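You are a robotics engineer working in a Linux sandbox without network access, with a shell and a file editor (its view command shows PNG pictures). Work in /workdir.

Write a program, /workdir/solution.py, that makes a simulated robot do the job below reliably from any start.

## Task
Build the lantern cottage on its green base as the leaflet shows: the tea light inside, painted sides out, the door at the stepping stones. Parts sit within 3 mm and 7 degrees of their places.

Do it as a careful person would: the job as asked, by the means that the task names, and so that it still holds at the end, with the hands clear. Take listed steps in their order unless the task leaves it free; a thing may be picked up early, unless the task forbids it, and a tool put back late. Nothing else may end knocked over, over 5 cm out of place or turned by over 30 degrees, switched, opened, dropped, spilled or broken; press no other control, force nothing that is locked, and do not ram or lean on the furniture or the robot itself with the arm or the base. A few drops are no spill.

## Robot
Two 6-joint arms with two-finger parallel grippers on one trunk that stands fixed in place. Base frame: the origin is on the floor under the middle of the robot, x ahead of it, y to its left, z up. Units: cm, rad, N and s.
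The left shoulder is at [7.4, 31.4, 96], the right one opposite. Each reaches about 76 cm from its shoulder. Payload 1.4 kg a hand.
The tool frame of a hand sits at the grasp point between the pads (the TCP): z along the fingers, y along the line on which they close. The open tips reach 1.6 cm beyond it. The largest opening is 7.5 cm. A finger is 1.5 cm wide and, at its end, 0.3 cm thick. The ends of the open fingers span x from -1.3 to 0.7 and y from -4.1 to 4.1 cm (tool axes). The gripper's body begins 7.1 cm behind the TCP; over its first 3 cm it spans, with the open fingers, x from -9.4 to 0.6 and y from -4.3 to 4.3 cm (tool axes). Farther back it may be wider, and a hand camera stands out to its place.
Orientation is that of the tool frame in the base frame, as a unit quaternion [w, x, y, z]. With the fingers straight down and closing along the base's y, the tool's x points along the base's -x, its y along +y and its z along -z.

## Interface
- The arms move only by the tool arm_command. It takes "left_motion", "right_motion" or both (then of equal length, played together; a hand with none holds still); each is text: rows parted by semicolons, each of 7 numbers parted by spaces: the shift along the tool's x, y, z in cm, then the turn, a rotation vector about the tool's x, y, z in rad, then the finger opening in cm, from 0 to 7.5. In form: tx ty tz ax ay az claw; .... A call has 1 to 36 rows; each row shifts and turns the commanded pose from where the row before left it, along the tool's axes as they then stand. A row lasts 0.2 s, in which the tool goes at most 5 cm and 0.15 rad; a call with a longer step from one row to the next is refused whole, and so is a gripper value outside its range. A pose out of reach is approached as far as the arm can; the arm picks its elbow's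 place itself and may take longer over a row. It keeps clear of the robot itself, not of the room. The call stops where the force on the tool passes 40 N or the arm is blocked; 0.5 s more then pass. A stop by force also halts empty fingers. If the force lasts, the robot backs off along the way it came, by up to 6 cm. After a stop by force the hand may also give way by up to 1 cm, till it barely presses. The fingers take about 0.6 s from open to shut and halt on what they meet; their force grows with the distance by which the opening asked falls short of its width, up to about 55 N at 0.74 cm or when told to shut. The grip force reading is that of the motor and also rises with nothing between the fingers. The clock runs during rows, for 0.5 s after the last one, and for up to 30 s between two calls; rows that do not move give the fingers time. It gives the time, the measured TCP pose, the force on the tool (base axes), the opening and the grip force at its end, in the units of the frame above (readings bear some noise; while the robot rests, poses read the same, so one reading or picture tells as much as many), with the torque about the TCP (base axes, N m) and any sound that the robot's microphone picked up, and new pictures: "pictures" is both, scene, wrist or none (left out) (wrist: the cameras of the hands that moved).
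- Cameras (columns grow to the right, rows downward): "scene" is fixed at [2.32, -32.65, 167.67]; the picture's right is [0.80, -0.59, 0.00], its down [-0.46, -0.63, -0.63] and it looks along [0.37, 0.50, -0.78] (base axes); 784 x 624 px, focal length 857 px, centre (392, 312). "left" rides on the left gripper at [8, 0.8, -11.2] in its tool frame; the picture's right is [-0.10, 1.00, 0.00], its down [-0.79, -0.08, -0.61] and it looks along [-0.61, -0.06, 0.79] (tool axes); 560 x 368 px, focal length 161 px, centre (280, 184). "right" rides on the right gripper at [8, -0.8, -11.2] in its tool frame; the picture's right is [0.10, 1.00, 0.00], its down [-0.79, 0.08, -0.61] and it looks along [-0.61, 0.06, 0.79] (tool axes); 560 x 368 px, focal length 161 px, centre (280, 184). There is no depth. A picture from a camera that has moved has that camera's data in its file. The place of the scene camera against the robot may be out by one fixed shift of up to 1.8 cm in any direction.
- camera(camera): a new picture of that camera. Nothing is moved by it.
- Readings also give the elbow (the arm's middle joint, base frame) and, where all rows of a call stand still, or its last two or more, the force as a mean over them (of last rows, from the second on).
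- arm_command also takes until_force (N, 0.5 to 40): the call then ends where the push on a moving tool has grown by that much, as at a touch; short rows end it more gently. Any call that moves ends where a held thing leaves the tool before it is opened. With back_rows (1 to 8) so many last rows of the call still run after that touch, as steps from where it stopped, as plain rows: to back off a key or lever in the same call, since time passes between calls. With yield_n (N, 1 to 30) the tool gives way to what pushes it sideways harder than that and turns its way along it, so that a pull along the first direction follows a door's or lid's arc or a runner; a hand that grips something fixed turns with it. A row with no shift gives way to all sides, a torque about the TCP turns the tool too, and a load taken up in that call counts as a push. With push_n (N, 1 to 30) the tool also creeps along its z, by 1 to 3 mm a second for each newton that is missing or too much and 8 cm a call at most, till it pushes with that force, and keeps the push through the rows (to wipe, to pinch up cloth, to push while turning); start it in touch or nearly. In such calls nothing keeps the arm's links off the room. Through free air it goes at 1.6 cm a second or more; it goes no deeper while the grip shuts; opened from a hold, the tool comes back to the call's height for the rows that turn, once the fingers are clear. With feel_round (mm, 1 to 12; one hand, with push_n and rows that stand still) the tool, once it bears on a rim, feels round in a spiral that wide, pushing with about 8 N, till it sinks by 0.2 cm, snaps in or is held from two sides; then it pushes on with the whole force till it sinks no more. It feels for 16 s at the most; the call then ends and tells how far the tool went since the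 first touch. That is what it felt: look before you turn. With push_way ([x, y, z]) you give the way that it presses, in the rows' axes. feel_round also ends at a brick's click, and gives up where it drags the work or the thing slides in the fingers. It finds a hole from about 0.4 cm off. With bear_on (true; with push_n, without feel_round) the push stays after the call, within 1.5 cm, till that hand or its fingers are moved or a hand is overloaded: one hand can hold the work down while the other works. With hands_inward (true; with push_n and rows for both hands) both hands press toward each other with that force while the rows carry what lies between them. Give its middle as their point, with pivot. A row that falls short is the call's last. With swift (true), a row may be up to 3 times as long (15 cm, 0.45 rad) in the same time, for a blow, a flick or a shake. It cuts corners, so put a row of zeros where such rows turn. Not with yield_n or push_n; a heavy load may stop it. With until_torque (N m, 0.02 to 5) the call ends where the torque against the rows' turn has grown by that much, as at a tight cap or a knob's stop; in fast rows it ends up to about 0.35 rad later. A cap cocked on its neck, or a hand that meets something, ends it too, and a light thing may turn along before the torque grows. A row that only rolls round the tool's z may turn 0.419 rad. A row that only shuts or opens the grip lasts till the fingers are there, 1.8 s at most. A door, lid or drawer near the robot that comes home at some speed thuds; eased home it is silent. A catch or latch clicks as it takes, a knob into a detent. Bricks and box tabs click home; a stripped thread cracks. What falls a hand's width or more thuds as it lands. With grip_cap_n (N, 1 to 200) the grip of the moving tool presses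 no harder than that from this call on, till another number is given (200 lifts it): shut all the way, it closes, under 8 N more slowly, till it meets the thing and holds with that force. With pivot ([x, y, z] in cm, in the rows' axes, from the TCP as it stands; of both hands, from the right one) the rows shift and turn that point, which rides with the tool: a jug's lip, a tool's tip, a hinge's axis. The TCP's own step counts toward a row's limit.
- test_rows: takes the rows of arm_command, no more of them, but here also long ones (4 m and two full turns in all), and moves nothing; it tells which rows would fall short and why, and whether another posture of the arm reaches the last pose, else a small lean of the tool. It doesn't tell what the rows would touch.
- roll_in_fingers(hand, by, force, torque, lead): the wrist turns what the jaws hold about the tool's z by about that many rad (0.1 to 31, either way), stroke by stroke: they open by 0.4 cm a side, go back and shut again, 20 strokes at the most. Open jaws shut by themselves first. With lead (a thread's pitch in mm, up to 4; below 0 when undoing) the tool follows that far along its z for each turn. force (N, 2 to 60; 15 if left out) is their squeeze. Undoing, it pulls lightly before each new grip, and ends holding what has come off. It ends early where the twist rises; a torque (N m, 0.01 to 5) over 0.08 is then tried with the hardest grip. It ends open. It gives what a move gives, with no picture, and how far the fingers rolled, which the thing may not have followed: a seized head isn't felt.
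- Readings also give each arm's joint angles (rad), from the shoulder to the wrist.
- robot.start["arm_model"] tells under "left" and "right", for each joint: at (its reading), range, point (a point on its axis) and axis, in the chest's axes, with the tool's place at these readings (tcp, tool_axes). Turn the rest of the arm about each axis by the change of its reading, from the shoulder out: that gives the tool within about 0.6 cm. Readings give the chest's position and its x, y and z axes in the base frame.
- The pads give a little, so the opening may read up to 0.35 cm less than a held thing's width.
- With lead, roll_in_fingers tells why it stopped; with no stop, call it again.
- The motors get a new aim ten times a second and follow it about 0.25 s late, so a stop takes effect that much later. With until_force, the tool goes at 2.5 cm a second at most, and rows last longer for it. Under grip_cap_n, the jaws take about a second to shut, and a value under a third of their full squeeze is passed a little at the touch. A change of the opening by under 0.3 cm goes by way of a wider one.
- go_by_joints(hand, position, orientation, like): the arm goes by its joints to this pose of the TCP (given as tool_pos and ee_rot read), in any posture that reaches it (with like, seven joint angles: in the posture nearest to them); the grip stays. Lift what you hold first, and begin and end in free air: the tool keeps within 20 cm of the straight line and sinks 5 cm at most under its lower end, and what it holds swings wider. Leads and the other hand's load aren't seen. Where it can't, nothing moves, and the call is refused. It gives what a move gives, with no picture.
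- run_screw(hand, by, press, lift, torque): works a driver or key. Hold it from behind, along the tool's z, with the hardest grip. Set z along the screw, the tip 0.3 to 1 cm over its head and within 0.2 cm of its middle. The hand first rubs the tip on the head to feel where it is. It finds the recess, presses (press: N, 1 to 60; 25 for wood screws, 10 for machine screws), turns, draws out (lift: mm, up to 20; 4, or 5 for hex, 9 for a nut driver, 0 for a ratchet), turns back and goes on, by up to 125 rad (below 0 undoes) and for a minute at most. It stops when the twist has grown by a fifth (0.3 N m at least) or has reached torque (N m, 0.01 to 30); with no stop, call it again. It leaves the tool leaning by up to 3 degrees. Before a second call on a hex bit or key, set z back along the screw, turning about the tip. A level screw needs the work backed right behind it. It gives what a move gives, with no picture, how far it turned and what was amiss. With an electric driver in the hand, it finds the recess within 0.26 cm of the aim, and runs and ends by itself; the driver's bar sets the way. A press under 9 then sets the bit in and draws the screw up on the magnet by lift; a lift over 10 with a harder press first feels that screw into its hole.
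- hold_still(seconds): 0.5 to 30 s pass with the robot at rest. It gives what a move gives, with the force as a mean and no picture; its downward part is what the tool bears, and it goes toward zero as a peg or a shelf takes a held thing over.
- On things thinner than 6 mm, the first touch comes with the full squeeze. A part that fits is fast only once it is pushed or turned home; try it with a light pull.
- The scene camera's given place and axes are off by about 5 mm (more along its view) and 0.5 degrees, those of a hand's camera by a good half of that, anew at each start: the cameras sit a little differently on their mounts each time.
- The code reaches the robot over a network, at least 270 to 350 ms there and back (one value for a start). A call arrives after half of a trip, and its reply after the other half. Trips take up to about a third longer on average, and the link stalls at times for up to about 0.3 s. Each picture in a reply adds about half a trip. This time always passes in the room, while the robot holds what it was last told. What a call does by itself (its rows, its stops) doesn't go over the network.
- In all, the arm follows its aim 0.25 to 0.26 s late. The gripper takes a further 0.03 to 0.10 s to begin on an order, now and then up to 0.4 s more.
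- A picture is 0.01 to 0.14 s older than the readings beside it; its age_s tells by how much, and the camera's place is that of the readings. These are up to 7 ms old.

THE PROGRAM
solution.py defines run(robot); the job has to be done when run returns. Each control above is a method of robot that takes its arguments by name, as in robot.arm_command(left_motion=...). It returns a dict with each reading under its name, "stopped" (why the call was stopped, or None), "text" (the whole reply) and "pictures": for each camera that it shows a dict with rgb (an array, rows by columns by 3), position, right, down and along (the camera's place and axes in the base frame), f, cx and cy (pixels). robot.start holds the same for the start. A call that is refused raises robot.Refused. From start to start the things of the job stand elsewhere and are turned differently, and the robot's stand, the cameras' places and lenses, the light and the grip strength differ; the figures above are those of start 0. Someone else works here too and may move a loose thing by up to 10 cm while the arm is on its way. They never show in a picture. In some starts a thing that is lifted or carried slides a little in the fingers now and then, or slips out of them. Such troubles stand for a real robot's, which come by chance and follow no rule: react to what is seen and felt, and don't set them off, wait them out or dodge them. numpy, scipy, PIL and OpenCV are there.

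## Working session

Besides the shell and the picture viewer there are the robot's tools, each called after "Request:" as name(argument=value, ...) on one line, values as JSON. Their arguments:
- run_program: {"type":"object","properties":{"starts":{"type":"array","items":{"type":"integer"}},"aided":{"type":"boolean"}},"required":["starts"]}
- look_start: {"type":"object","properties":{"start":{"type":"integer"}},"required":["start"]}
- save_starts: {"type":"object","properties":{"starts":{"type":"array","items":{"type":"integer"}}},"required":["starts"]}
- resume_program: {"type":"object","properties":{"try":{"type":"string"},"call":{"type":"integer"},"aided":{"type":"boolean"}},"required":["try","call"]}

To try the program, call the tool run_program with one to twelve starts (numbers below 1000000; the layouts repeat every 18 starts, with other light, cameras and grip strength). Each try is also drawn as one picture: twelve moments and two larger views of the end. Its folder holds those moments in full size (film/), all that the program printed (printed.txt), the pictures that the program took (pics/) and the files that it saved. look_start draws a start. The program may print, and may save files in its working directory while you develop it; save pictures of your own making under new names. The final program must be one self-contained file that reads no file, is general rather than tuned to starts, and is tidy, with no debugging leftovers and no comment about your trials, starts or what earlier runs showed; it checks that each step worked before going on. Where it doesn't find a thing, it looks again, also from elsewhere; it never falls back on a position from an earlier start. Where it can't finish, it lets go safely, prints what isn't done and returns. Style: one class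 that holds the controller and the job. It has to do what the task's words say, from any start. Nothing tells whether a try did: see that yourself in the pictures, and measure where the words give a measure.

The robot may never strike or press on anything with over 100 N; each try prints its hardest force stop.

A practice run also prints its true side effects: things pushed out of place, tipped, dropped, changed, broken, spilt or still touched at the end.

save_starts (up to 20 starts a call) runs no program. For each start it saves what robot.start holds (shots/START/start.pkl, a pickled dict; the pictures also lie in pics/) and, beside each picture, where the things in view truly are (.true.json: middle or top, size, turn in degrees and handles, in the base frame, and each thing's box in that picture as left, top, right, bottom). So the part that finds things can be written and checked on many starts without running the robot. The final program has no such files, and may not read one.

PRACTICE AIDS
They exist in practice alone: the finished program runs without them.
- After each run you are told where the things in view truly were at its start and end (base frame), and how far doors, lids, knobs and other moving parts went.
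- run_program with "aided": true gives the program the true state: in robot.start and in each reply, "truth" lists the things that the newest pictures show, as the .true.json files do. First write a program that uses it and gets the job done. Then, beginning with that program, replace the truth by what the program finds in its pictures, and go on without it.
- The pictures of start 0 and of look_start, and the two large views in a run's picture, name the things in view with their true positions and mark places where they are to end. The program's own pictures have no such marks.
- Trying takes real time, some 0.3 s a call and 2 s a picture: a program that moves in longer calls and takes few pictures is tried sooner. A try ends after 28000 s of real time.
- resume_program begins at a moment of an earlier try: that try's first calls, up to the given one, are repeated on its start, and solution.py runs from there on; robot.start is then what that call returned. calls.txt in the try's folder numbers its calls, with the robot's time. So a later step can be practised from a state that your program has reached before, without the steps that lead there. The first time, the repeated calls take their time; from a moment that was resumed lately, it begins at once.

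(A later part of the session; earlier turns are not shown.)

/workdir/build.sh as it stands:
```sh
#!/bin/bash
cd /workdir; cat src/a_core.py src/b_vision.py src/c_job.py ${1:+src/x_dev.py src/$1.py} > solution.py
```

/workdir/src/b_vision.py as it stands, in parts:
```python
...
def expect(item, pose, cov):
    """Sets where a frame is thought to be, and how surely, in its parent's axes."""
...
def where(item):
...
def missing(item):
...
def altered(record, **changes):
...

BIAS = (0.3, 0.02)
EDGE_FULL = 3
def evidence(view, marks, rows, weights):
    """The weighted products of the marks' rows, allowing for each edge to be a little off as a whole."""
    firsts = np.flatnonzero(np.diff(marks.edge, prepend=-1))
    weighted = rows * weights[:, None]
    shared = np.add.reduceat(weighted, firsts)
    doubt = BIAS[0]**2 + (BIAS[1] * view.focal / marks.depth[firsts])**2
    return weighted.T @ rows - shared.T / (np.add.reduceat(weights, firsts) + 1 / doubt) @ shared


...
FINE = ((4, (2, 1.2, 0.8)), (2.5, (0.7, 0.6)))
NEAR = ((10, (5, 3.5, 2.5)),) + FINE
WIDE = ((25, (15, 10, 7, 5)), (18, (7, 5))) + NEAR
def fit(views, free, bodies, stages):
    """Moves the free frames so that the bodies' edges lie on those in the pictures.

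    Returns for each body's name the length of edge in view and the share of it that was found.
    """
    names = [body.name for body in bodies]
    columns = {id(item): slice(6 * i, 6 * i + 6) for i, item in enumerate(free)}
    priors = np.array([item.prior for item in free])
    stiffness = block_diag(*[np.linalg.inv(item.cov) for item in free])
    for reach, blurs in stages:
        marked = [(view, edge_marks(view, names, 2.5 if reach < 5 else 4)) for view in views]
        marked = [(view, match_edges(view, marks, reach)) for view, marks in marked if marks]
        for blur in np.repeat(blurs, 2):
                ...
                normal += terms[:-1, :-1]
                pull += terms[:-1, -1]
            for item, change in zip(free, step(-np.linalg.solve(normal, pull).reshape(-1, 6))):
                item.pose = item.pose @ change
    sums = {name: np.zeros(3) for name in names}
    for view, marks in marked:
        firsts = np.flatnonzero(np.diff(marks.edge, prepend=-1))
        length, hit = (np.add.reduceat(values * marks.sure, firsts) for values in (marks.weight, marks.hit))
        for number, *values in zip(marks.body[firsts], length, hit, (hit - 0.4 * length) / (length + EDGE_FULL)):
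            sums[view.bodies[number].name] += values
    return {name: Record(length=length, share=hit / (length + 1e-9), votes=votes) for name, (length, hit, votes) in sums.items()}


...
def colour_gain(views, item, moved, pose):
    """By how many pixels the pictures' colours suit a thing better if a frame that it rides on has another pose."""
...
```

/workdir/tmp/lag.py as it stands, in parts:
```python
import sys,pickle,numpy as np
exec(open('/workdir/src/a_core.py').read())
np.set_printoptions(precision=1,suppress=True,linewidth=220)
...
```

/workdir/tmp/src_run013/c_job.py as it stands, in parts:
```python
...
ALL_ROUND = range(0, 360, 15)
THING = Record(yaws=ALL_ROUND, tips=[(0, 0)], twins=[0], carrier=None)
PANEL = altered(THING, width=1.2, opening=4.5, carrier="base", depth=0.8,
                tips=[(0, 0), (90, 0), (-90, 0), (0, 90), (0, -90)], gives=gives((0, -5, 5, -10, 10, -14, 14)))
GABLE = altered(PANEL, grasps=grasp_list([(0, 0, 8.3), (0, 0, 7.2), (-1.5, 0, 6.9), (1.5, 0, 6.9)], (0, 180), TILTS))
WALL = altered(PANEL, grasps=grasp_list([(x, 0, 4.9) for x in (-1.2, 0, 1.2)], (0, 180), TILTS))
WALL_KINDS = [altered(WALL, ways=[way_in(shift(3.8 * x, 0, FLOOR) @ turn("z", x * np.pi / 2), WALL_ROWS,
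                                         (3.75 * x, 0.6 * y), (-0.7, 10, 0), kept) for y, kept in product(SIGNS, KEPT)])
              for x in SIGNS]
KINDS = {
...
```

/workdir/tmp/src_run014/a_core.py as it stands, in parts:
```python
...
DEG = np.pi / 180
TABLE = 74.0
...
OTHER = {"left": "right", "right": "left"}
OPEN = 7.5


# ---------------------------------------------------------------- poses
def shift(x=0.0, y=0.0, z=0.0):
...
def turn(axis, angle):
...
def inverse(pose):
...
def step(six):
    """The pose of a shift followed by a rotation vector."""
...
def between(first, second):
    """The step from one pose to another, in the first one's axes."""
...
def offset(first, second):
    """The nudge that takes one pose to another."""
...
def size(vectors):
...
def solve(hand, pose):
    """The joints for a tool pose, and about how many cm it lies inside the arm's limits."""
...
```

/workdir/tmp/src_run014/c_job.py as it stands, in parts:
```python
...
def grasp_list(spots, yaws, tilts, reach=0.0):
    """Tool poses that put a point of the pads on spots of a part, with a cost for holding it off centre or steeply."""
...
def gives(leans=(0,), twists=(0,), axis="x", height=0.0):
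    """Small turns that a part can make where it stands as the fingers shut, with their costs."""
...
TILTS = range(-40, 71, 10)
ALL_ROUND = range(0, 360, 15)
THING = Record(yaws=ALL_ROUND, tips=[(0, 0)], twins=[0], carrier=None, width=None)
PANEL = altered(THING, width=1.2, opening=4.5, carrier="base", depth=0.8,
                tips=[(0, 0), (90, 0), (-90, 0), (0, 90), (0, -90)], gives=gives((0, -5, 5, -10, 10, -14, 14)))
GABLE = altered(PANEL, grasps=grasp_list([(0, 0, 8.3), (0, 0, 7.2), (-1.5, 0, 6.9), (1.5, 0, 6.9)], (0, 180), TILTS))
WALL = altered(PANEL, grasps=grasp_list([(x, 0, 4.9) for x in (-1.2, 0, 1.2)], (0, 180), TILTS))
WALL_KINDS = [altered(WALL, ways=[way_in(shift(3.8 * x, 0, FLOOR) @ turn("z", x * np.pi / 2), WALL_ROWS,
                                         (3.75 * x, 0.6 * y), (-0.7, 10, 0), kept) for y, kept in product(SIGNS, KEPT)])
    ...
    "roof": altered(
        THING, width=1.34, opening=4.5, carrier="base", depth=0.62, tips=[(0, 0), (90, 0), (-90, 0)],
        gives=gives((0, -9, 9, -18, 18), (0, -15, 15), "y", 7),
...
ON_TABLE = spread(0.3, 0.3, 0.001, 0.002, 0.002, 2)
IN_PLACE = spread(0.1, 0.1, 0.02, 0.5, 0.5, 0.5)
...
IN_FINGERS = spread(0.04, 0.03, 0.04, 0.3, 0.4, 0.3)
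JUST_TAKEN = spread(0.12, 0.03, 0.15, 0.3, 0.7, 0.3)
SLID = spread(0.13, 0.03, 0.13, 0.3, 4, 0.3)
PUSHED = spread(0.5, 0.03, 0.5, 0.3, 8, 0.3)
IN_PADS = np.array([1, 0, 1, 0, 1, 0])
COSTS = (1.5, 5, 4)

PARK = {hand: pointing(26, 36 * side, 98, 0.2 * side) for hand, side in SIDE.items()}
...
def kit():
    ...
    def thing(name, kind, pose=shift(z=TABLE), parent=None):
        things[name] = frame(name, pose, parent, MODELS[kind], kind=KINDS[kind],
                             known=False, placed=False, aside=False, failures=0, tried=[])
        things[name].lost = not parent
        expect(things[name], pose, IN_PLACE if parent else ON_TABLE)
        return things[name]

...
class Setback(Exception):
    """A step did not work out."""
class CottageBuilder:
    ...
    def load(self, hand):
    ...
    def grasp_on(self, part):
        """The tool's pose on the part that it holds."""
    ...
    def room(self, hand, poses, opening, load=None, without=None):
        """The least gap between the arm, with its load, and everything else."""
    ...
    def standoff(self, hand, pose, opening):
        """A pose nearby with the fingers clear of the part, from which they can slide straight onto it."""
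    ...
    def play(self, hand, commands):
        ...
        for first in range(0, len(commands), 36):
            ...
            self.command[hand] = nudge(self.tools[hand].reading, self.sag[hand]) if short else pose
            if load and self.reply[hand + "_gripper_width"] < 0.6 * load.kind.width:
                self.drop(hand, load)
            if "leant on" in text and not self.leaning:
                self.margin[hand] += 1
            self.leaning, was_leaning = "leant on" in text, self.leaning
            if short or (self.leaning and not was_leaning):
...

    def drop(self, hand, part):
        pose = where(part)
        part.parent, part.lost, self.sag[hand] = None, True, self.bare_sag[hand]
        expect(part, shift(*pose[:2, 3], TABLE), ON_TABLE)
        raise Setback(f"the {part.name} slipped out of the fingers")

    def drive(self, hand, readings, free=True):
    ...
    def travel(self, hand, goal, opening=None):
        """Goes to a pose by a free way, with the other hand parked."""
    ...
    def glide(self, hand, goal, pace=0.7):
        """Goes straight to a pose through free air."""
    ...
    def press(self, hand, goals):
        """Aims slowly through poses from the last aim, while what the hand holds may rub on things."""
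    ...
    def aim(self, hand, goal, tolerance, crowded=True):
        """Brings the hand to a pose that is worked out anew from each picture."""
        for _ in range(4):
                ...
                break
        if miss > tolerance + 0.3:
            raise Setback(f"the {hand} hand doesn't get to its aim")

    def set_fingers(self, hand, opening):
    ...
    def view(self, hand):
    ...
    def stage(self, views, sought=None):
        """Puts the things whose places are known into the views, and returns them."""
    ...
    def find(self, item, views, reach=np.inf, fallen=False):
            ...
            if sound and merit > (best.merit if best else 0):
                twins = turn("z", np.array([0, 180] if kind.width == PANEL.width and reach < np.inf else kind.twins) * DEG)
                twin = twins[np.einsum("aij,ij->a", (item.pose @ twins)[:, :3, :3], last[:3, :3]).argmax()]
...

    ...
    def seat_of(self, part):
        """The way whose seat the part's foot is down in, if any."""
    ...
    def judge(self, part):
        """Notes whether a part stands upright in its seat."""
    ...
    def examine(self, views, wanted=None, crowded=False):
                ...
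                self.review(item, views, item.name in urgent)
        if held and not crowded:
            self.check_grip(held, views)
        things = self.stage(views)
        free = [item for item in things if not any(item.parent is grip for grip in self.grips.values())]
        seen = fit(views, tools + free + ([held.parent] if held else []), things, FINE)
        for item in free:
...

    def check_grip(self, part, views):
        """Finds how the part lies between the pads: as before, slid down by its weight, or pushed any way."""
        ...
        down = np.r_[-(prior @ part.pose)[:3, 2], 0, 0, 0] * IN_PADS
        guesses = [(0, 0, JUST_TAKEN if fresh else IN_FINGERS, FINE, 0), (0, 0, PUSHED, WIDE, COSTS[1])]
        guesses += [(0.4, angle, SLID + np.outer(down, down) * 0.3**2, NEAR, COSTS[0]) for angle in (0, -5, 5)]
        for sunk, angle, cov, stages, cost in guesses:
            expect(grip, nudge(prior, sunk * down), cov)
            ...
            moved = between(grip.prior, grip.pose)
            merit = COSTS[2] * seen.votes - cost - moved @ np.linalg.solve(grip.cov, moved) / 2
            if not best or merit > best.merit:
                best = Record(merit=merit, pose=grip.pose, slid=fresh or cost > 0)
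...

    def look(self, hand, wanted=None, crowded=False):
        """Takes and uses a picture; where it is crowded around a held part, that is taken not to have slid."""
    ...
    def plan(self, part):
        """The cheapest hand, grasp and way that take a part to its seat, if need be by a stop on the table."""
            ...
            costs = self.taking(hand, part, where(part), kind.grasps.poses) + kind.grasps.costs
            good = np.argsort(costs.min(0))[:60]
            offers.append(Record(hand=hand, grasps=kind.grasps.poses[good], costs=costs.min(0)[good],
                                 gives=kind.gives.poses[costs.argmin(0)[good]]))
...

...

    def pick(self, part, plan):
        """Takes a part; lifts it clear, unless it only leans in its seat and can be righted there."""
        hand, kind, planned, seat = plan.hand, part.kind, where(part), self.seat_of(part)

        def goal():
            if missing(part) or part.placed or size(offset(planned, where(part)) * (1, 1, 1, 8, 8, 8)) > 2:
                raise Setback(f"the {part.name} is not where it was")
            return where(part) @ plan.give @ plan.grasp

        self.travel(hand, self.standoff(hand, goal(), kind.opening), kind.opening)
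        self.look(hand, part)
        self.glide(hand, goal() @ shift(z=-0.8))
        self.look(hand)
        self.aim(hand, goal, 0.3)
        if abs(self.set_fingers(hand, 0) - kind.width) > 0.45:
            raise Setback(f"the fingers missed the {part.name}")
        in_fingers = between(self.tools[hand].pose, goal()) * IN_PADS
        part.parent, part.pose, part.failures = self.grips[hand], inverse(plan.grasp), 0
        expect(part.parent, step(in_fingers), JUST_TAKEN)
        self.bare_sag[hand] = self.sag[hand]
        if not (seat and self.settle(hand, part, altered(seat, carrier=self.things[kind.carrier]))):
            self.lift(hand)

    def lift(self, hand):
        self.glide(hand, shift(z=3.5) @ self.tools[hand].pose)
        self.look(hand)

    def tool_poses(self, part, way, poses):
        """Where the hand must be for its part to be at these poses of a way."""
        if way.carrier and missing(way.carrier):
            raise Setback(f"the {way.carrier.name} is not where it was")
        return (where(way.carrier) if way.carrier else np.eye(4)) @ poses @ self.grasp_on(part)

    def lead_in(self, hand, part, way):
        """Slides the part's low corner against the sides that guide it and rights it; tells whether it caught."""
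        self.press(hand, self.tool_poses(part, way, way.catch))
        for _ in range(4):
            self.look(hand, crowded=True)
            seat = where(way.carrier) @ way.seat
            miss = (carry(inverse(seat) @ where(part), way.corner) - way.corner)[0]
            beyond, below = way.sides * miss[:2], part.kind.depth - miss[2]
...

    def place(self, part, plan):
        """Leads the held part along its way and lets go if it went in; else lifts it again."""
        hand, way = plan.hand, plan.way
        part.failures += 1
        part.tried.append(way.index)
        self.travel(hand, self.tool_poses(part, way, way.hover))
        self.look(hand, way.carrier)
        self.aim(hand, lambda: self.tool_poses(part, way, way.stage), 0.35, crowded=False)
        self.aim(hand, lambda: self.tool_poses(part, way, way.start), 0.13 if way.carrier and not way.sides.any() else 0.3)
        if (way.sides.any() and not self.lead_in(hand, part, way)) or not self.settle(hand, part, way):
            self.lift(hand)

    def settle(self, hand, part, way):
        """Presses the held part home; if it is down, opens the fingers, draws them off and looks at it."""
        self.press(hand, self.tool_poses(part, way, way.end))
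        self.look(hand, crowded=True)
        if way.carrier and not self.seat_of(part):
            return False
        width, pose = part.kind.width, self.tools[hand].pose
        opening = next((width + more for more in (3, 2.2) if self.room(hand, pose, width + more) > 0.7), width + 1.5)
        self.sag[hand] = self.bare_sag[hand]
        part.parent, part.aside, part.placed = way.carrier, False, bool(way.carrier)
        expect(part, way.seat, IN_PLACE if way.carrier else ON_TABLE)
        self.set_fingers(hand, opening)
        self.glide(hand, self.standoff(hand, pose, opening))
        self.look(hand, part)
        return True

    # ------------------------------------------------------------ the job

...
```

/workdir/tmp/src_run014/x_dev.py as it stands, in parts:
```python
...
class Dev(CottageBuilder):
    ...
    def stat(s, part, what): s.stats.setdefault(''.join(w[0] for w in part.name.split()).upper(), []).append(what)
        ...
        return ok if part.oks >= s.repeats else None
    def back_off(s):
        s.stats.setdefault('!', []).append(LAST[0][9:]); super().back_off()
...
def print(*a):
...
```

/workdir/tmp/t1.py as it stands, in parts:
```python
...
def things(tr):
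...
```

```bash
cd /workdir; python - <<'E'
p='src/b_vision.py'; s=open(p).read()
def rep(a,b):
    global s
    assert s.count(a)==1,(s.count(a),a)
    s=s.replace(a,b)
rep('''BIAS = (0.3, 0.02)
EDGE_FULL = 3
def evidence''','''def evidence''')
rep("doubt = BIAS[0]**2 + (BIAS[1] * view.focal / marks.depth[firsts])**2","doubt = 0.3**2 + (0.02 * view.focal / marks.depth[firsts])**2")
rep("(length + EDGE_FULL)","(length + 3)")
rep('''    Returns for each body's name the length of edge in view and the share of it that was found.
''','''    Returns for each body's name the length of edge in view, the share of it that was found, and
    the votes of its edges, in which short and long ones count nearly alike.
''')
open(p,'w').write(s)

p='src/c_job.py'; s=open(p).read()
rep('''THING = Record(yaws=ALL_ROUND, tips=[(0, 0)], twins=[0], carrier=None, width=None)
PANEL = altered(THING, width=1.2, opening=4.5, carrier="base", depth=0.8,
                tips=[(0, 0), (90, 0), (-90, 0), (0, 90), (0, -90)], gives=gives((0, -5, 5, -10, 10, -14, 14)))
GABLE = altered(PANEL, grasps=grasp_list([(0, 0, 8.3), (0, 0, 7.2), (-1.5, 0, 6.9), (1.5, 0, 6.9)], (0, 180), TILTS))
WALL = altered(PANEL, grasps=grasp_list([(x, 0, 4.9) for x in (-1.2, 0, 1.2)], (0, 180), TILTS))
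''','''THING = Record(yaws=ALL_ROUND, tips=[(0, 0)], twins=[0], carrier=None)
PANEL = altered(THING, width=1.2, carrier="base", depth=0.8, twins=[0, 180],
                tips=[(0, 0), (90, 0), (-90, 0), (0, 90), (0, -90)])
GABLE = altered(PANEL, opening=5, gives=gives((0, -5, 5, -10, 10)),
                grasps=grasp_list([(0, 0, 8.3), (0, 0, 7.2), (-1.5, 0, 6.9), (1.5, 0, 6.9)], (0, 180), TILTS))
WALL = altered(PANEL, opening=4.5, gives=gives((0, -5, 5, -10, 10, -14, 14)),
               grasps=grasp_list([(x, 0, 4.9) for x in (-1.2, 0, 1.2)], (0, 180), TILTS))
''')
rep('''depth=0.62, tips=[(0, 0), (90, 0), (-90, 0)],''','''depth=0.62, tips=[(0, 0), (90, 0), (-90, 0)], twins=[0, 180],''')
rep('''COSTS = (1.5, 5, 4)
''','')
rep('''known=False, placed=False, aside=False, failures=0, tried=[])''','''known=False, placed=False, aside=False, failures=0, tried=[], rest=None)''')
rep('''            if load and self.reply[hand + "_gripper_width"] < 0.6 * load.kind.width:
                self.drop(hand, load)
''','''            if load and self.reply[hand + "_gripper_width"] < 0.6 * load.kind.width:
                self.unload(hand, load)
                load.lost = True
                raise Setback(f"the {load.name} slipped out of the fingers")
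''')
rep('''    def drop(self, hand, part):
        pose = where(part)
        part.parent, part.lost, self.sag[hand] = None, True, self.bare_sag[hand]
        expect(part, shift(*pose[:2, 3], TABLE), ON_TABLE)
        raise Setback(f"the {part.name} slipped out of the fingers")
''','''    def unload(self, hand, part):
        """Takes a part to be out of the hand, at the place that it last left or came to."""
        part.parent, pose = part.rest
        part.aside, self.sag[hand] = False, self.bare_sag[hand]
        expect(part, pose, IN_PLACE if part.parent else ON_TABLE)
''')
rep('''        """Brings the hand to a pose that is worked out anew from each picture."""''','''        """Brings the hand to a pose that is worked out anew from each picture; tells whether it got there."""''')
rep('''        if miss > tolerance + 0.3:
            raise Setback(f"the {hand} hand doesn't get to its aim")
''','''        return miss < tolerance + 0.3
''')
rep('''np.array([0, 180] if kind.width == PANEL.width and reach < np.inf else kind.twins) * DEG)''','''np.array(kind.twins if item.known else [0]) * DEG)''')
rep('''        if held and not crowded:
            self.check_grip(held, views)
''','''        if held and not crowded:
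            self.check_grip(held, views)
        elif not held and wanted is self.things["roof"] and not missing(wanted):
            self.check_peg(wanted, views)
''')
rep('''    def check_grip(self, part, views):''','''    def check_peg(self, roof, views):
        """Turns the roof's model round if the colours show the peg at its other end."""
        self.stage(views)
        if colour_gain(views, roof, roof, roof.pose @ turn("z", np.pi)) > 80:
            roof.pose, roof.prior = (pose @ turn("z", np.pi) for pose in (roof.pose, roof.prior))
            self.judge(roof)

    def check_grip(self, part, views):''')
rep('''        guesses = [(0, 0, JUST_TAKEN if fresh else IN_FINGERS, FINE, 0), (0, 0, PUSHED, WIDE, COSTS[1])]
        guesses += [(0.4, angle, SLID + np.outer(down, down) * 0.3**2, NEAR, COSTS[0]) for angle in (0, -5, 5)]
''','''        sliding = SLID + np.outer(down, down) * 0.3**2
        guesses = [(0, 0, JUST_TAKEN if fresh else IN_FINGERS, FINE, 0), (0, 0, PUSHED, WIDE, 5)]
        guesses += [(0.4, angle, sliding, NEAR, 1.5) for angle in (0, -5, 5)]
        guesses += [(sunk, 0, sliding, NEAR, BIG) for sunk in (1.3, 2.2, 3.1)]
''')
rep('''            merit = COSTS[2] * seen.votes - cost - moved @ np.linalg.solve(grip.cov, moved) / 2
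''','''            merit = 4 * seen.votes - colour_gain(views, part, grip, prior) / PIX
            merit -= cost + moved @ np.linalg.solve(grip.cov, moved) / 2
''')
rep("IN_PADS = np.array","BIG, PIX = 4, 100\nIN_PADS = np.array")
rep('''            good = np.argsort(costs.min(0))[:60]
''','''            costs += self.random.uniform(0, 1.5 * part.failures, costs.shape[1])
            good = np.argsort(costs.min(0))[:60]
''')
a=s.index("    def pick(self, part, plan):"); b=s.index("    def tool_poses(")
s=s[:a]+'''    def pick(self, part, plan):
        """Takes a part; lifts it clear, unless it only leans in its seat and can be righted there."""
        hand, kind, planned, seat = plan.hand, part.kind, where(part), self.seat_of(part)

        def goal():
            if part.placed or size(offset(planned, where(part)) * (1, 1, 1, 8, 8, 8)) > 2:
                raise Setback(f"the {part.name} is not where it was")
            return where(part) @ plan.give @ plan.grasp

        part.failures += 1
        self.travel(hand, self.standoff(hand, goal(), kind.opening), kind.opening)
        self.look(hand, part)
        if missing(part):
            raise Setback(f"the {part.name} is not to be seen")
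        self.glide(hand, goal() @ shift(z=-0.8))
        self.look(hand)
        if not self.aim(hand, goal, 0.3) or abs(self.set_fingers(hand, 0) - kind.width) > 0.45:
            raise Setback(f"the fingers missed the {part.name}")
        in_fingers, stood = between(self.tools[hand].pose, goal()) * IN_PADS, where(part) @ plan.give
        part.rest, self.bare_sag[hand] = (part.parent, part.pose if part.parent else part.prior), self.sag[hand]
        part.parent, part.pose, part.failures, part.lost = self.grips[hand], inverse(plan.grasp), 0, False
        expect(part.parent, step(in_fingers), JUST_TAKEN)
        if seat and self.settle(hand, part, altered(seat, carrier=self.things[kind.carrier])):
            return
        self.lift(hand, stood[:3, 2] if stood[2, 2] > 0.8 else UP)
        if size(part.parent.pose[:3, 3]) > 1.6:
            self.press(hand, shift(z=-0.2) @ stood @ self.grasp_on(part))
            self.let_go(hand, part)
            raise Setback(f"the {part.name} slid down as it was lifted")

    def lift(self, hand, way=UP):
        self.glide(hand, shift(*3.5 * way) @ self.tools[hand].pose)
        self.look(hand)

    def let_go(self, hand, part):
        """Opens the fingers as far as there is room, draws them off and looks at the part."""
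        width, pose = part.kind.width, self.tools[hand].pose
        opening = next((width + more for more in (3, 2.2) if self.room(hand, pose, width + more) > 0.7), width + 1.5)
        self.unload(hand, part)
        self.judge(part)
        self.set_fingers(hand, opening)
        self.glide(hand, self.standoff(hand, pose, opening))
        self.look(hand, part)

'''+s[b:]
a=s.index("    def place(self, part, plan):"); b=s.index("    # ------------------------------------------------------------ the job")
s=s[:a]+'''    def place(self, part, plan):
        """Leads the held part along its way and lets go if it went in or stands on the table; else lifts it."""
        hand, way, guided = plan.hand, plan.way, plan.way.sides.any()
        part.failures += 1
        part.tried.append(way.index)
        self.travel(hand, self.tool_poses(part, way, way.hover))
        part.rest = way.carrier, way.seat
        self.look(hand, way.carrier)
        free = (self.aim(hand, lambda: self.tool_poses(part, way, way.stage), 0.35, crowded=False)
                and self.aim(hand, lambda: self.tool_poses(part, way, way.start), 0.3 if guided or not way.carrier else 0.13))
        if not free and not way.carrier:
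            self.let_go(hand, part)
        elif not free or (guided and not self.lead_in(hand, part, way)) or not self.settle(hand, part, way):
            self.lift(hand)

    def settle(self, hand, part, way):
        """Presses the held part home, and lets go if it is down; tells whether it did."""
        self.press(hand, self.tool_poses(part, way, way.end))
        self.look(hand, crowded=True)
        if way.carrier and not self.seat_of(part):
            return False
        part.rest = way.carrier, way.seat
        self.let_go(hand, part)
        return True

'''+s[b:]
open(p,'w').write(s)
p='src/a_core.py'; s=open(p).read()
rep("OPEN = 7.5\n","OPEN = 7.5\nUP = np.array([0.0, 0.0, 1.0])\n")
open(p,'w').write(s)
E
export OMP_NUM_THREADS=1; R=$(ls runs | grep "^01[34]" | grep -v "014_start17\|013_start7\|014_start11"); time python tmp/rp.py -s tmp/src_run014 $R; cp tmp/rp_events.txt tmp/ev_old.txt
```

```text
tea      n 103 mean [ 0.01  0.01 -0.23] rms [0.1  0.12 0.23] p90 0.36 max 0.43
window   n 175 mean [ 0.   -0.01 -0.04] rms [0.09 0.04 0.08] p90 0.19 max 0.32
wall     n 216 mean [ 0.01 -0.02 -0.04] rms [0.04 0.09 0.08] p90 0.17 max 0.43
door     n  88 mean [ 0.01 -0.01 -0.05] rms [0.06 0.05 0.09] p90 0.17 max 0.24
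roof     n 166 mean [ 0.03  0.02 -0.07] rms [0.05 0.08 0.09] p90 0.18 max 0.28
chimney  n  94 mean [ 0.04  0.02 -0.08] rms [0.11 0.16 0.11] p90 0.34 max 0.44
         n 842 mean [ 0.01  0.   -0.07] rms [0.07 0.09 0.12] p90 0.27 max 0.44
{'SLID': 31, 'find': 11, 'False': 2, 'True': 1}sol:650: RuntimeWarning: Mean of empty slice.
numpy/_core/_methods.py:136: RuntimeWarning: invalid value encountered in divide
  ret = um.true_divide(

real	6m19.538s
user	11m57.998s
sys	0m1.578s
```

```bash
cd /workdir; export OMP_NUM_THREADS=1; R=$(ls runs | grep "^01[34]" | grep -v "014_start17\|013_start7\|014_start11"); time python tmp/rp.py $R; cp tmp/rp_events.txt tmp/ev_new.txt
```

```text
Still running in the background as job /tmp/bash_jobs.1000/8863447cc300 (pid 7274).
```

```bash
cd /workdir; cat /tmp/bash_jobs.1000/8863447cc300/std*; grep -v "SLID" tmp/ev_new.txt | cut -c3-150 | sed 's/start//' | head -30; echo; diff <(grep SLID tmp/ev_old.txt | cut -d' ' -f1,2) <(grep SLID tmp/ev_new.txt | cut -d' ' -f1,2) | grep '^>' | while read a r l; do grep "^$r $l " tmp/ev_new.txt | cut -c3-130| sed 's/start//'; done
```

```text
real	9m53.372s
user	18m40.175s
sys	0m8.163s
tea      n 103 mean [ 0.01  0.01 -0.23] rms [0.1  0.12 0.23] p90 0.36 max 0.43
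window   n 175 mean [ 0.   -0.01 -0.04] rms [0.09 0.04 0.08] p90 0.19 max 0.32
wall     n 216 mean [ 0.01 -0.02 -0.04] rms [0.04 0.09 0.09] p90 0.17 max 0.46
door     n  88 mean [ 0.01 -0.01 -0.05] rms [0.06 0.05 0.09] p90 0.16 max 0.24
roof     n 166 mean [ 0.03  0.02 -0.07] rms [0.05 0.08 0.09] p90 0.18 max 0.28
chimney  n  94 mean [ 0.04  0.02 -0.08] rms [0.11 0.16 0.11] p90 0.34 max 0.44
         n 842 mean [ 0.01  0.   -0.08] rms [0.07 0.09 0.12] p90 0.27 max 0.46
{'SLID': 32, 'find': 11, 'False': 2, 'True': 1}
3_0 L11   find roof none
3_0 L36   find window gable's stand none
3_1 L58   find chimney none
3_4 L58   find roof none
3_4 L115 chimney e [0.24 0.04 0.13] PLACED roof False  [ 0.03  0.11  0.22 -2.16  0.82 -0.38]
3_4 L121   PLACED roof True  [0. 0. 0. 0. 0. 0.]
4_10 L76   find roof [-8.09  3.57  0.05 -0.34]
4_12 L64   find roof [-5.78  3.81  0.1  -1.63]
4_13 L125   find base none
4_13 L127   find window gable's stand none
4_16 L25   PLACED window gable False  [ -0.22  -0.12   0.06 -12.09   0.32   0.7 ]
4_16 L66   find roof [ -0.21   0.1    0.1  -35.18]
4_25 L64   find door gable [ 0.03 -1.76 -0.06 -0.02]
4_25 L65   find door gable none

3_1 L118 door gable e [ 0.09 -0.03 -0.11] SLID [ 0.08  0.3  -1.77]
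4_13 L18 window gable far [ 0.01  0.04 -0.15] SLIDf [1.5  1.75 1.64]
4_13 L28 window gable far [-0.04 -0.01  0.03] SLID [-0.13  0.08  0.69]
4_13 L30 window gable far [-0.02 -0.05 -0.01] SLID [ 0.01 -0.    1.85]
4_16 L65 roof far [ 0.29  0.17 -0.01] SLIDf [-0.73  2.87 -0.71]
```

```bash
cd /workdir; sed -i '/^BIG, PIX/d; s/NEAR, BIG)/NEAR, 4)/; s| / PIX| / 100|' src/c_job.py
python - <<'E'
p='src/x_dev.py'; s=open(p).read()
s=s.replace('''    def back_off(s):''','''    def aim(s, hand, *a, **k):
        ok = super().aim(hand, *a, **k)
        if not ok: print('   AIM FAILED'); s.stats.setdefault('!', []).append('aim')
        return ok
    def check_peg(s, roof, views):
        old = roof.pose; super().check_peg(roof, views)
        if old is not roof.pose: print('   FLIPPED'); s.stat(roof, 'FLIP')
    def back_off(s):''')
open(p,'w').write(s)
E
./build.sh e5; python -c "import ast;ast.parse(open('solution.py').read())"
```

```text
(no output)
```

Request:
run_program(starts=[11,13,17,28,29,30,31,32,33,34,35,26], aided=true)

```text
start 11: the program ran to its end; ended at 442 s after 215 calls; force stops 0; side effects: none; picture: runs/015_start11/film.png
truly, at the start (base frame, cm): cottage base middle [48.2, 17.7, 76.1], turned -85.0 degrees; door gable middle [53.5, 34.9, 80.0], turned -102.0 degrees; cottage wall middle [46.7, 36.4, 77.7], turned -102.0 degrees; window gable middle [52.9, -3.1, 80.0], turned -106.0 degrees; cottage wall middle [46.2, -1.2, 77.7], turned -106.0 degrees; cottage roof middle [32.6, 37.1, 78.5], turned -15.0 degrees; chimney middle [36.4, 2.1, 75.4], turned -142.0 degrees; electric tea light middle [27.5, 22.4, 75.8], turned -146.0 degrees; slotted stand middle [49.5, -2.2, 74.8], turned -106.0 degrees; slotted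 stand middle [50.1, 35.6, 74.8], turned -102.0 degrees
truly, at the end (base frame, cm): cottage base middle [48.2, 17.7, 76.1], turned -85.0 degrees; door gable middle [44.9, 19.4, 80.5], turned -85.0 degrees; window gable middle [53.7, 20.2, 80.5], turned 95.0 degrees; cottage wall middle [49.7, 16.0, 78.2], turned 5.0 degrees; cottage roof middle [49.3, 19.8, 84.3], turned -85.0 degrees; chimney middle [52.9, 20.1, 89.1], turned -85.0 degrees; slotted stand middle [50.1, 35.7, 74.8], turned -102.0 degrees
The cottage is built. TL ~ high ok | WG x high ok | SW ok | FW ok | DG ok | R ok | C ok wall 764 cpu 100

start 13: the program ran to its end; ended at 633 s after 322 calls; force stops 0; side effects: none; picture: runs/015_start13/film.png
truly, at the start (base frame, cm): cottage base middle [53.6, 11.3, 76.1], turned -87.0 degrees; door gable middle [56.2, 34.3, 80.0], turned -97.0 degrees; cottage wall middle [49.2, 35.1, 77.7], turned -97.0 degrees; window gable middle [59.3, -10.9, 80.0], turned -91.0 degrees; cottage wall middle [52.3, -10.8, 77.7], turned -91.0 degrees; cottage roof middle [37.9, 45.0, 78.5], turned -161.0 degrees; chimney middle [37.4, 3.2, 75.4], turned -25.0 degrees; electric tea light middle [41.1, -15.1, 75.8], turned -125.0 degrees; slotted stand middle [52.7, 34.7, 74.8], turned -97.0 degrees
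truly, at the end (base frame, cm): cottage base middle [53.6, 11.3, 76.1], turned -87.0 degrees; door gable middle [50.3, 13.2, 80.5], turned -87.0 degrees; window gable middle [59.1, 13.7, 80.5], turned 93.0 degrees; cottage wall middle [55.0, 9.6, 78.2], turned 3.0 degrees; cottage roof middle [54.8, 13.4, 84.3], turned -87.0 degrees; chimney middle [58.5, 13.6, 89.0], turned 3.0 degrees; slotted stand middle [52.4, 34.8, 74.8], turned -96.0 degrees
truly, parts that move: door lever turns from 0 (shut) to 40 (open) degrees: -0 at the start, -0 to -0 on the way, -0 at the end
The cottage is built. TL high high high high T high ok | WG T ok | SW ~ ok | FW ok | DG ok | R ~ high ~ ok | C ~ x ok wall 1032 cpu 133

start 17: the program ran to its end; ended at 446 s after 200 calls; force stops 0; side effects: none; picture: runs/015_start17/film.png
truly, at the start (base frame, cm): cottage base middle [44.3, 15.1, 76.1], turned 94.0 degrees; door gable middle [61.0, 39.9, 80.0], turned -90.0 degrees; cottage wall middle [54.0, 40.0, 77.7], turned -90.0 degrees; window gable middle [59.4, -4.3, 80.0], turned -96.0 degrees; cottage wall middle [52.5, -3.6, 77.7], turned -96.0 degrees; cottage roof middle [53.1, 56.5, 78.5], turned 176.0 degrees; chimney middle [40.3, -13.8, 75.4], turned 5.0 degrees; electric tea light middle [39.6, -3.7, 75.8], turned 119.0 degrees; door lever middle [13.9, 72.2, 102.1], turned to -0.0 degrees (shut 0.0, open 40.0); slotted stand middle [56.0, -4.0, 74.8], turned -96.0 degrees; slotted stand middle [57.5, 40.0, 74.8], turned -90.0 degrees; door middle [-15.0, 72.2, 99.9], turned to 0.0 degrees (shut 0.0, open 100.0)
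truly, at the end (base frame, cm): cottage base middle [44.3, 15.1, 76.1], turned 94.0 degrees; door gable middle [47.7, 13.4, 80.5], turned 94.0 degrees; cottage wall middle [43.4, 9.2, 78.2], turned 4.0 degrees; window gable middle [38.8, 12.7, 80.5], turned -86.0 degrees; cottage roof middle [43.2, 13.0, 84.3], turned 94.0 degrees; chimney middle [39.6, 12.7, 89.0], turned 96.0 degrees; electric tea light middle [43.3, 13.0, 77.0], turned -170.0 degrees; door lever middle [13.9, 72.2, 102.1], turned to -0.0 degrees (shut 0.0, open 40.0); slotted stand middle [57.1, 40.0, 74.8], turned -90.0 degrees
truly, parts that move: door lever turns from 0 (shut) to 40 (open) degrees: -0 at the start, -0 to -0 on the way, -0 at the end; door turns from 0 (shut) to 100 (open) degrees: 0 at the start, 0 to 0 on the way, 0 at the end
The cottage is built. TL ok | WG ~ ok | SW x ok | FW ~ ok | DG ok | R ok | C ok wall 732 cpu 92

start 28: the program ran to its end; ended at 534 s after 247 calls; force stops 0; side effects: none; picture: runs/015_start28/film.png
truly, at the start (base frame, cm): cottage base middle [45.4, 2.5, 76.1], turned 100.0 degrees; door gable middle [55.3, 21.4, 80.0], turned -83.0 degrees; cottage wall middle [48.3, 20.6, 77.7], turned -83.0 degrees; window gable middle [53.7, -20.4, 80.0], turned -84.0 degrees; cottage wall middle [46.7, -21.1, 77.7], turned -84.0 degrees; cottage roof middle [41.9, 37.8, 78.5], turned -62.0 degrees; chimney middle [57.5, -10.0, 75.4], turned 174.0 degrees; electric tea light middle [37.2, -19.4, 75.8], turned 150.0 degrees; slotted stand middle [50.2, -20.7, 74.8], turned -84.0 degrees; slotted stand middle [51.8, 21.0, 74.8], turned -83.0 degrees; leaflet middle [73.7, -0.9, 87.3], turned -94.0 degrees
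truly, at the end (base frame, cm): cottage base middle [45.4, 2.5, 76.1], turned 100.0 degrees; door gable middle [48.8, 1.1, 80.5], turned 100.0 degrees; window gable middle [40.1, -0.4, 80.5], turned -80.0 degrees; cottage wall middle [45.1, -3.5, 78.2], turned 10.0 degrees; cottage roof middle [44.6, 0.3, 84.3], turned 100.0 degrees; chimney middle [41.1, -0.2, 89.0], turned -169.0 degrees; door lever middle [8.9, 57.2, 102.1], turned to -0.0 degrees (shut 0.0, open 40.0); slotted stand middle [50.1, -20.7, 74.8], turned -83.0 degrees; slotted stand middle [51.5, 20.9, 74.8], turned -83.0 degrees
truly, parts that move: door lever turns from 0 (shut) to 40 (open) degrees: -0 at the start, -0 to -0 on the way, -0 at the end
The cottage is built. TL high ok | WG ok | FW ok | SW ~ ok | DG T ok | R T ok | ! the roof slipped out of the fingers. | C ok wall 849 cpu 107

start 29: the program ran to its end; ended at 428 s after 206 calls; force stops 0; side effects: none; picture: runs/015_start29/film.png
truly, at the start (base frame, cm): cottage base middle [48.2, 17.7, 76.1], turned -85.0 degrees; door gable middle [53.5, 34.9, 80.0], turned -102.0 degrees; cottage wall middle [46.7, 36.4, 77.7], turned -102.0 degrees; window gable middle [52.9, -3.1, 80.0], turned -106.0 degrees; cottage wall middle [46.2, -1.2, 77.7], turned -106.0 degrees; cottage roof middle [32.6, 37.1, 78.5], turned -15.0 degrees; chimney middle [36.4, 2.1, 75.4], turned -142.0 degrees; electric tea light middle [27.5, 22.4, 75.8], turned -146.0 degrees; slotted stand middle [50.1, 35.6, 74.8], turned -102.0 degrees
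truly, at the end (base frame, cm): cottage base middle [48.2, 17.7, 76.1], turned -85.0 degrees; door gable middle [44.9, 19.5, 80.5], turned -85.0 degrees; window gable middle [53.7, 20.2, 80.5], turned 95.0 degrees; cottage wall middle [49.7, 16.0, 78.2], turned 5.0 degrees; cottage roof middle [49.3, 19.8, 84.3], turned -85.0 degrees; chimney middle [52.8, 20.1, 89.1], turned 2.0 degrees; slotted stand middle [50.0, 35.7, 74.8], turned -102.0 degrees
truly, parts that move: door lever turns from 0 (shut) to 40 (open) degrees: -0 at the start, -0 to -0 on the way, -0 at the end
The cottage is built. TL high ok | WG ok | FW ~ ok | SW ok | DG ok | R ~ ok | C high ok wall 766 cpu 100

start 30: the program ran to its end; ended at 397 s after 184 calls; force stops 0; side effects: none; picture: runs/015_start30/film.png
truly, at the start (base frame, cm): cottage base middle [43.5, 14.9, 76.1], turned 178.0 degrees; door gable middle [55.8, 35.4, 80.0], turned -70.0 degrees; cottage wall middle [49.2, 33.0, 77.7], turned -70.0 degrees; window gable middle [54.0, -11.5, 80.0], turned -83.0 degrees; cottage wall middle [47.1, -12.4, 77.7], turned -83.0 degrees; cottage roof middle [44.5, 52.9, 78.5], turned -105.0 degrees; chimney middle [34.9, 1.3, 75.4], turned 60.0 degrees; electric tea light middle [39.1, -8.6, 75.8], turned 16.0 degrees; door lever middle [8.9, 67.2, 102.1], turned to -0.0 degrees (shut 0.0, open 40.0); slotted stand middle [50.5, -12.0, 74.8], turned -83.0 degrees; slotted stand middle [52.5, 34.2, 74.8], turned -70.0 degrees
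truly, at the end (base frame, cm): cottage base middle [43.5, 14.8, 76.1], turned 178.0 degrees; door gable middle [45.6, 17.9, 80.5], turned 178.0 degrees; window gable middle [45.3, 9.1, 80.5], turned -2.0 degrees; cottage wall middle [41.7, 13.6, 78.2], turned -92.0 degrees; cottage roof middle [45.5, 13.4, 84.3], turned 178.0 degrees; chimney middle [45.4, 9.8, 89.1], turned -2.0 degrees; slotted stand middle [52.1, 34.1, 74.8], turned -70.0 degrees; slotted stand middle [50.1, -11.7, 74.8], turned -83.0 degrees
truly, parts that move: door lever turns from 0 (shut) to 40 (open) degrees: -0 at the start, -0 to -0 on the way, -0 at the end
The cottage is built. TL ok | WG ok | SW ok | FW ok | DG ok | R ok | C ok wall 643 cpu 81

start 31: the program ran to its end; ended at 469 s after 216 calls; force stops 0; side effects: none; picture: runs/015_start31/film.png
truly, at the start (base frame, cm): cottage base middle [53.6, 11.3, 76.1], turned -87.0 degrees; door gable middle [56.2, 34.3, 80.0], turned -97.0 degrees; cottage wall middle [49.2, 35.1, 77.7], turned -97.0 degrees; window gable middle [59.3, -10.9, 80.0], turned -91.0 degrees; cottage wall middle [52.3, -10.8, 77.7], turned -91.0 degrees; cottage roof middle [37.9, 45.0, 78.5], turned -161.0 degrees; chimney middle [37.4, 3.2, 75.4], turned -25.0 degrees; electric tea light middle [41.1, -15.1, 75.8], turned -125.0 degrees; slotted stand middle [52.7, 34.7, 74.8], turned -97.0 degrees; slotted stand middle [55.8, -10.9, 74.8], turned -91.0 degrees
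truly, at the end (base frame, cm): cottage base middle [53.9, 11.4, 76.1], turned -87.0 degrees; door gable middle [50.6, 13.3, 80.5], turned -87.0 degrees; window gable middle [59.4, 13.7, 80.5], turned 93.0 degrees; cottage wall middle [55.3, 9.7, 78.2], turned 3.0 degrees; cottage roof middle [55.1, 13.5, 84.3], turned -88.0 degrees; chimney middle [58.7, 13.7, 89.1], turned 93.0 degrees; slotted stand middle [52.3, 34.7, 74.8], turned -97.0 degrees; door lever middle [8.9, 67.2, 102.1], turned to -0.0 degrees (shut 0.0, open 40.0)
truly, parts that move: door lever turns from 0 (shut) to 40 (open) degrees: -0 at the start, -0 to -0 on the way, -0 at the end
The cottage is built. TL ok | WG T ok | SW ok UNSEATED ok | FW ok | DG ok | R ok | C ok wall 761 cpu 98

start 32: the program ran to its end; ended at 477 s after 228 calls; force stops 0; side effects: none; picture: runs/015_start32/film.png
truly, at the start (base frame, cm): cottage base middle [48.6, 9.4, 76.1], turned 176.0 degrees; door gable middle [53.5, 28.4, 80.0], turned -113.0 degrees; cottage wall middle [47.1, 31.1, 77.7], turned -113.0 degrees; window gable middle [55.9, -10.6, 80.0], turned -110.0 degrees; cottage wall middle [49.3, -8.3, 77.7], turned -110.0 degrees; cottage roof middle [59.0, 48.4, 78.5], turned -69.0 degrees; chimney middle [35.5, -8.8, 75.4], turned 39.0 degrees; electric tea light middle [43.9, -24.6, 75.8], turned 18.0 degrees; door lever middle [13.9, 62.2, 102.1], turned to -0.0 degrees (shut 0.0, open 40.0); slotted stand middle [52.6, -9.4, 74.8], turned -110.0 degrees; slotted stand middle [50.3, 29.8, 74.8], turned -113.0 degrees; door middle [-15.0, 62.2, 99.9], turned to 0.0 degrees (shut 0.0, open 100.0)
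truly, at the end (base frame, cm): cottage base middle [48.6, 9.4, 76.1], turned 176.0 degrees; door gable middle [50.9, 12.4, 80.5], turned 176.0 degrees; window gable middle [50.3, 3.6, 80.5], turned -4.0 degrees; cottage wall middle [46.8, 8.2, 78.2], turned -94.0 degrees; cottage roof middle [50.6, 7.9, 84.3], turned 176.0 degrees; chimney middle [50.3, 4.3, 89.1], turned 87.0 degrees; slotted stand middle [50.2, 29.8, 74.8], turned -113.0 degrees; slotted stand middle [52.4, -9.4, 74.8], turned -111.0 degrees
truly, parts that move: door lever turns from 0 (shut) to 40 (open) degrees: -0 at the start, -0 to -0 on the way, -0 at the end; door turns from 0 (shut) to 100 (open) degrees: 0 at the start, 0 to 0 on the way, 0 at the end
The cottage is built. TL high ok | WG T high ok | SW ok | FW ok | DG ok | R ok FLIP FLIP | ! the roof is not where it was. | C ok wall 817 cpu 107

start 33: the program ran to its end; ended at 480 s after 237 calls; force stops 0; side effects: none; picture: runs/015_start33/film.png
truly, at the start (base frame, cm): cottage base middle [43.6, -5.8, 76.1], turned 89.0 degrees; door gable middle [57.1, 10.8, 80.0], turned -89.0 degrees; cottage wall middle [50.1, 10.7, 77.7], turned -89.0 degrees; window gable middle [56.2, -24.8, 80.0], turned -91.0 degrees; cottage wall middle [49.2, -24.6, 77.7], turned -91.0 degrees; cottage roof middle [39.2, 17.6, 78.5], turned -155.0 degrees; chimney middle [38.0, -19.5, 75.4], turned 6.0 degrees; electric tea light middle [31.3, -30.6, 75.8], turned -68.0 degrees; slotted stand middle [52.7, -24.7, 74.8], turned -91.0 degrees; slotted stand middle [53.6, 10.7, 74.8], turned -89.0 degrees
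truly, at the end (base frame, cm): cottage base middle [43.6, -5.8, 76.1], turned 89.0 degrees; door gable middle [46.8, -7.8, 80.5], turned 89.0 degrees; cottage wall middle [42.1, -11.6, 78.2], turned -1.0 degrees; window gable middle [37.9, -7.7, 80.5], turned -91.0 degrees; cottage wall middle [42.3, -4.0, 78.2], turned 179.0 degrees; cottage roof middle [42.4, -7.7, 84.3], turned 89.0 degrees; chimney middle [38.9, -7.6, 89.1], turned -1.0 degrees; electric tea light middle [42.3, -7.9, 77.0], turned 111.0 degrees; slotted stand middle [52.7, -24.7, 74.8], turned -91.0 degrees; slotted stand middle [53.2, 10.8, 74.8], turned -90.0 degrees
truly, parts that move: door lever turns from 0 (shut) to 40 (open) degrees: -0 at the start, -0 to -0 on the way, -0 at the end
The cottage is built. TL ok | WG ok | FW ok | SW x ok | DG T high x ok | R ok | C ok wall 882 cpu 111

start 34: the program ran to its end; ended at 444 s after 197 calls; force stops 0; side effects: none; picture: runs/015_start34/film.png
truly, at the start (base frame, cm): cottage base middle [48.6, 5.3, 76.1], turned -23.0 degrees; door gable middle [55.3, 27.0, 80.0], turned -95.0 degrees; cottage wall middle [48.4, 27.6, 77.7], turned -95.0 degrees; window gable middle [56.4, -17.2, 80.0], turned -118.0 degrees; cottage wall middle [50.2, -13.9, 77.7], turned -118.0 degrees; cottage roof middle [38.6, 42.7, 78.5], turned -36.0 degrees; chimney middle [40.6, -11.3, 75.4], turned 26.0 degrees; electric tea light middle [31.9, -2.6, 75.8], turned -119.0 degrees; slotted stand middle [53.3, -15.5, 74.8], turned -118.0 degrees; slotted stand middle [51.8, 27.3, 74.8], turned -95.0 degrees; leaflet middle [73.0, 9.5, 87.3], turned -92.0 degrees
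truly, at the end (base frame, cm): cottage base middle [48.6, 5.3, 76.1], turned -23.0 degrees; door gable middle [45.6, 3.2, 80.5], turned -23.0 degrees; window gable middle [49.0, 11.3, 80.5], turned 157.0 degrees; cottage wall middle [43.8, 8.8, 78.2], turned -114.0 degrees; cottage roof middle [47.3, 7.2, 84.3], turned -23.0 degrees; chimney middle [48.7, 10.6, 89.1], turned 68.0 degrees; slotted stand middle [51.6, 27.3, 74.8], turned -94.0 degrees; slotted stand middle [52.9, -15.5, 74.8], turned -117.0 degrees
truly, parts that move: door lever turns from 0 (shut) to 40 (open) degrees: -0 at the start, -0 to -0 on the way, -0 at the end
The cottage is built. ! the tea light is not where it was. | TL ok | WG ~ ok UNSEATED ok | FW ok | SW ok | DG ok | R ok | C ok wall 731 cpu 98

start 35: the program ran to its end; ended at 480 s after 216 calls; force stops 0; side effects: none; picture: runs/015_start35/film.png
truly, at the start (base frame, cm): cottage base middle [44.3, 15.1, 76.1], turned 94.0 degrees; door gable middle [61.0, 39.9, 80.0], turned -90.0 degrees; cottage wall middle [54.0, 40.0, 77.7], turned -90.0 degrees; window gable middle [59.4, -4.3, 80.0], turned -96.0 degrees; cottage wall middle [52.5, -3.6, 77.7], turned -96.0 degrees; cottage roof middle [53.1, 56.5, 78.5], turned 176.0 degrees; chimney middle [40.3, -13.8, 75.4], turned 5.0 degrees; electric tea light middle [39.6, -3.7, 75.8], turned 119.0 degrees; slotted stand middle [57.5, 40.0, 74.8], turned -90.0 degrees; slotted stand middle [56.0, -4.0, 74.8], turned -96.0 degrees; leaflet middle [76.7, 23.4, 87.3], turned -89.0 degrees
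truly, at the end (base frame, cm): cottage base middle [44.3, 15.1, 76.1], turned 94.0 degrees; door gable middle [47.7, 13.3, 80.5], turned 94.0 degrees; cottage wall middle [43.5, 9.2, 78.2], turned 4.0 degrees; window gable middle [38.8, 12.7, 80.5], turned -86.0 degrees; cottage roof middle [43.3, 13.0, 84.3], turned 94.0 degrees; chimney middle [39.7, 12.9, 89.0], turned 94.0 degrees; electric tea light middle [43.1, 13.0, 77.0], turned -98.0 degrees; slotted stand middle [57.0, 40.0, 74.8], turned -90.0 degrees
truly, parts that move: door lever turns from 0 (shut) to 40 (open) degrees: -0 at the start, -0 to -0 on the way, -0 at the end
The cottage is built. TL high ok | WG ok | SW ok | FW ok | DG high ok | R ok | C ok wall 778 cpu 100

start 26: the program ran to its end; ended at 796 s after 381 calls; force stops 0; side effects: none; picture: runs/015_start26/film.png
truly, at the start (base frame, cm): cottage base middle [47.6, 10.0, 76.1], turned -171.0 degrees; door gable middle [59.8, 31.6, 80.0], turned -88.0 degrees; cottage wall middle [52.8, 31.3, 77.7], turned -88.0 degrees; window gable middle [53.0, -8.3, 80.0], turned -96.0 degrees; cottage wall middle [46.1, -7.6, 77.7], turned -96.0 degrees; cottage roof middle [42.3, 36.6, 78.5], turned 14.0 degrees; chimney middle [60.6, 5.5, 75.4], turned 121.0 degrees; electric tea light middle [36.3, -7.0, 75.8], turned 100.0 degrees; slotted stand middle [49.5, -8.0, 74.8], turned -96.0 degrees; slotted stand middle [56.3, 31.4, 74.8], turned -88.0 degrees
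truly, at the end (base frame, cm): cottage base middle [45.8, 5.7, 76.1], turned -172.0 degrees; door gable middle [47.3, 9.1, 80.5], turned -172.0 degrees; window gable middle [48.6, 0.3, 80.5], turned 8.0 degrees; cottage wall middle [44.2, 4.1, 78.2], turned -82.0 degrees; cottage roof middle [48.0, 4.7, 84.3], turned -172.0 degrees; chimney middle [48.6, 1.1, 89.0], turned -83.0 degrees; slotted stand middle [56.0, 31.4, 74.8], turned -88.0 degrees; slotted stand middle [49.2, -8.2, 74.8], turned -94.0 degrees
The cottage is built. C T ok | TL ok | WG ok UNSEATED + | ! the window gable is not where it was. | SW x x ~ x x T ok | FW x ~ x x x T ok | DG ~ ok | R ok wall 1312 cpu 161
```

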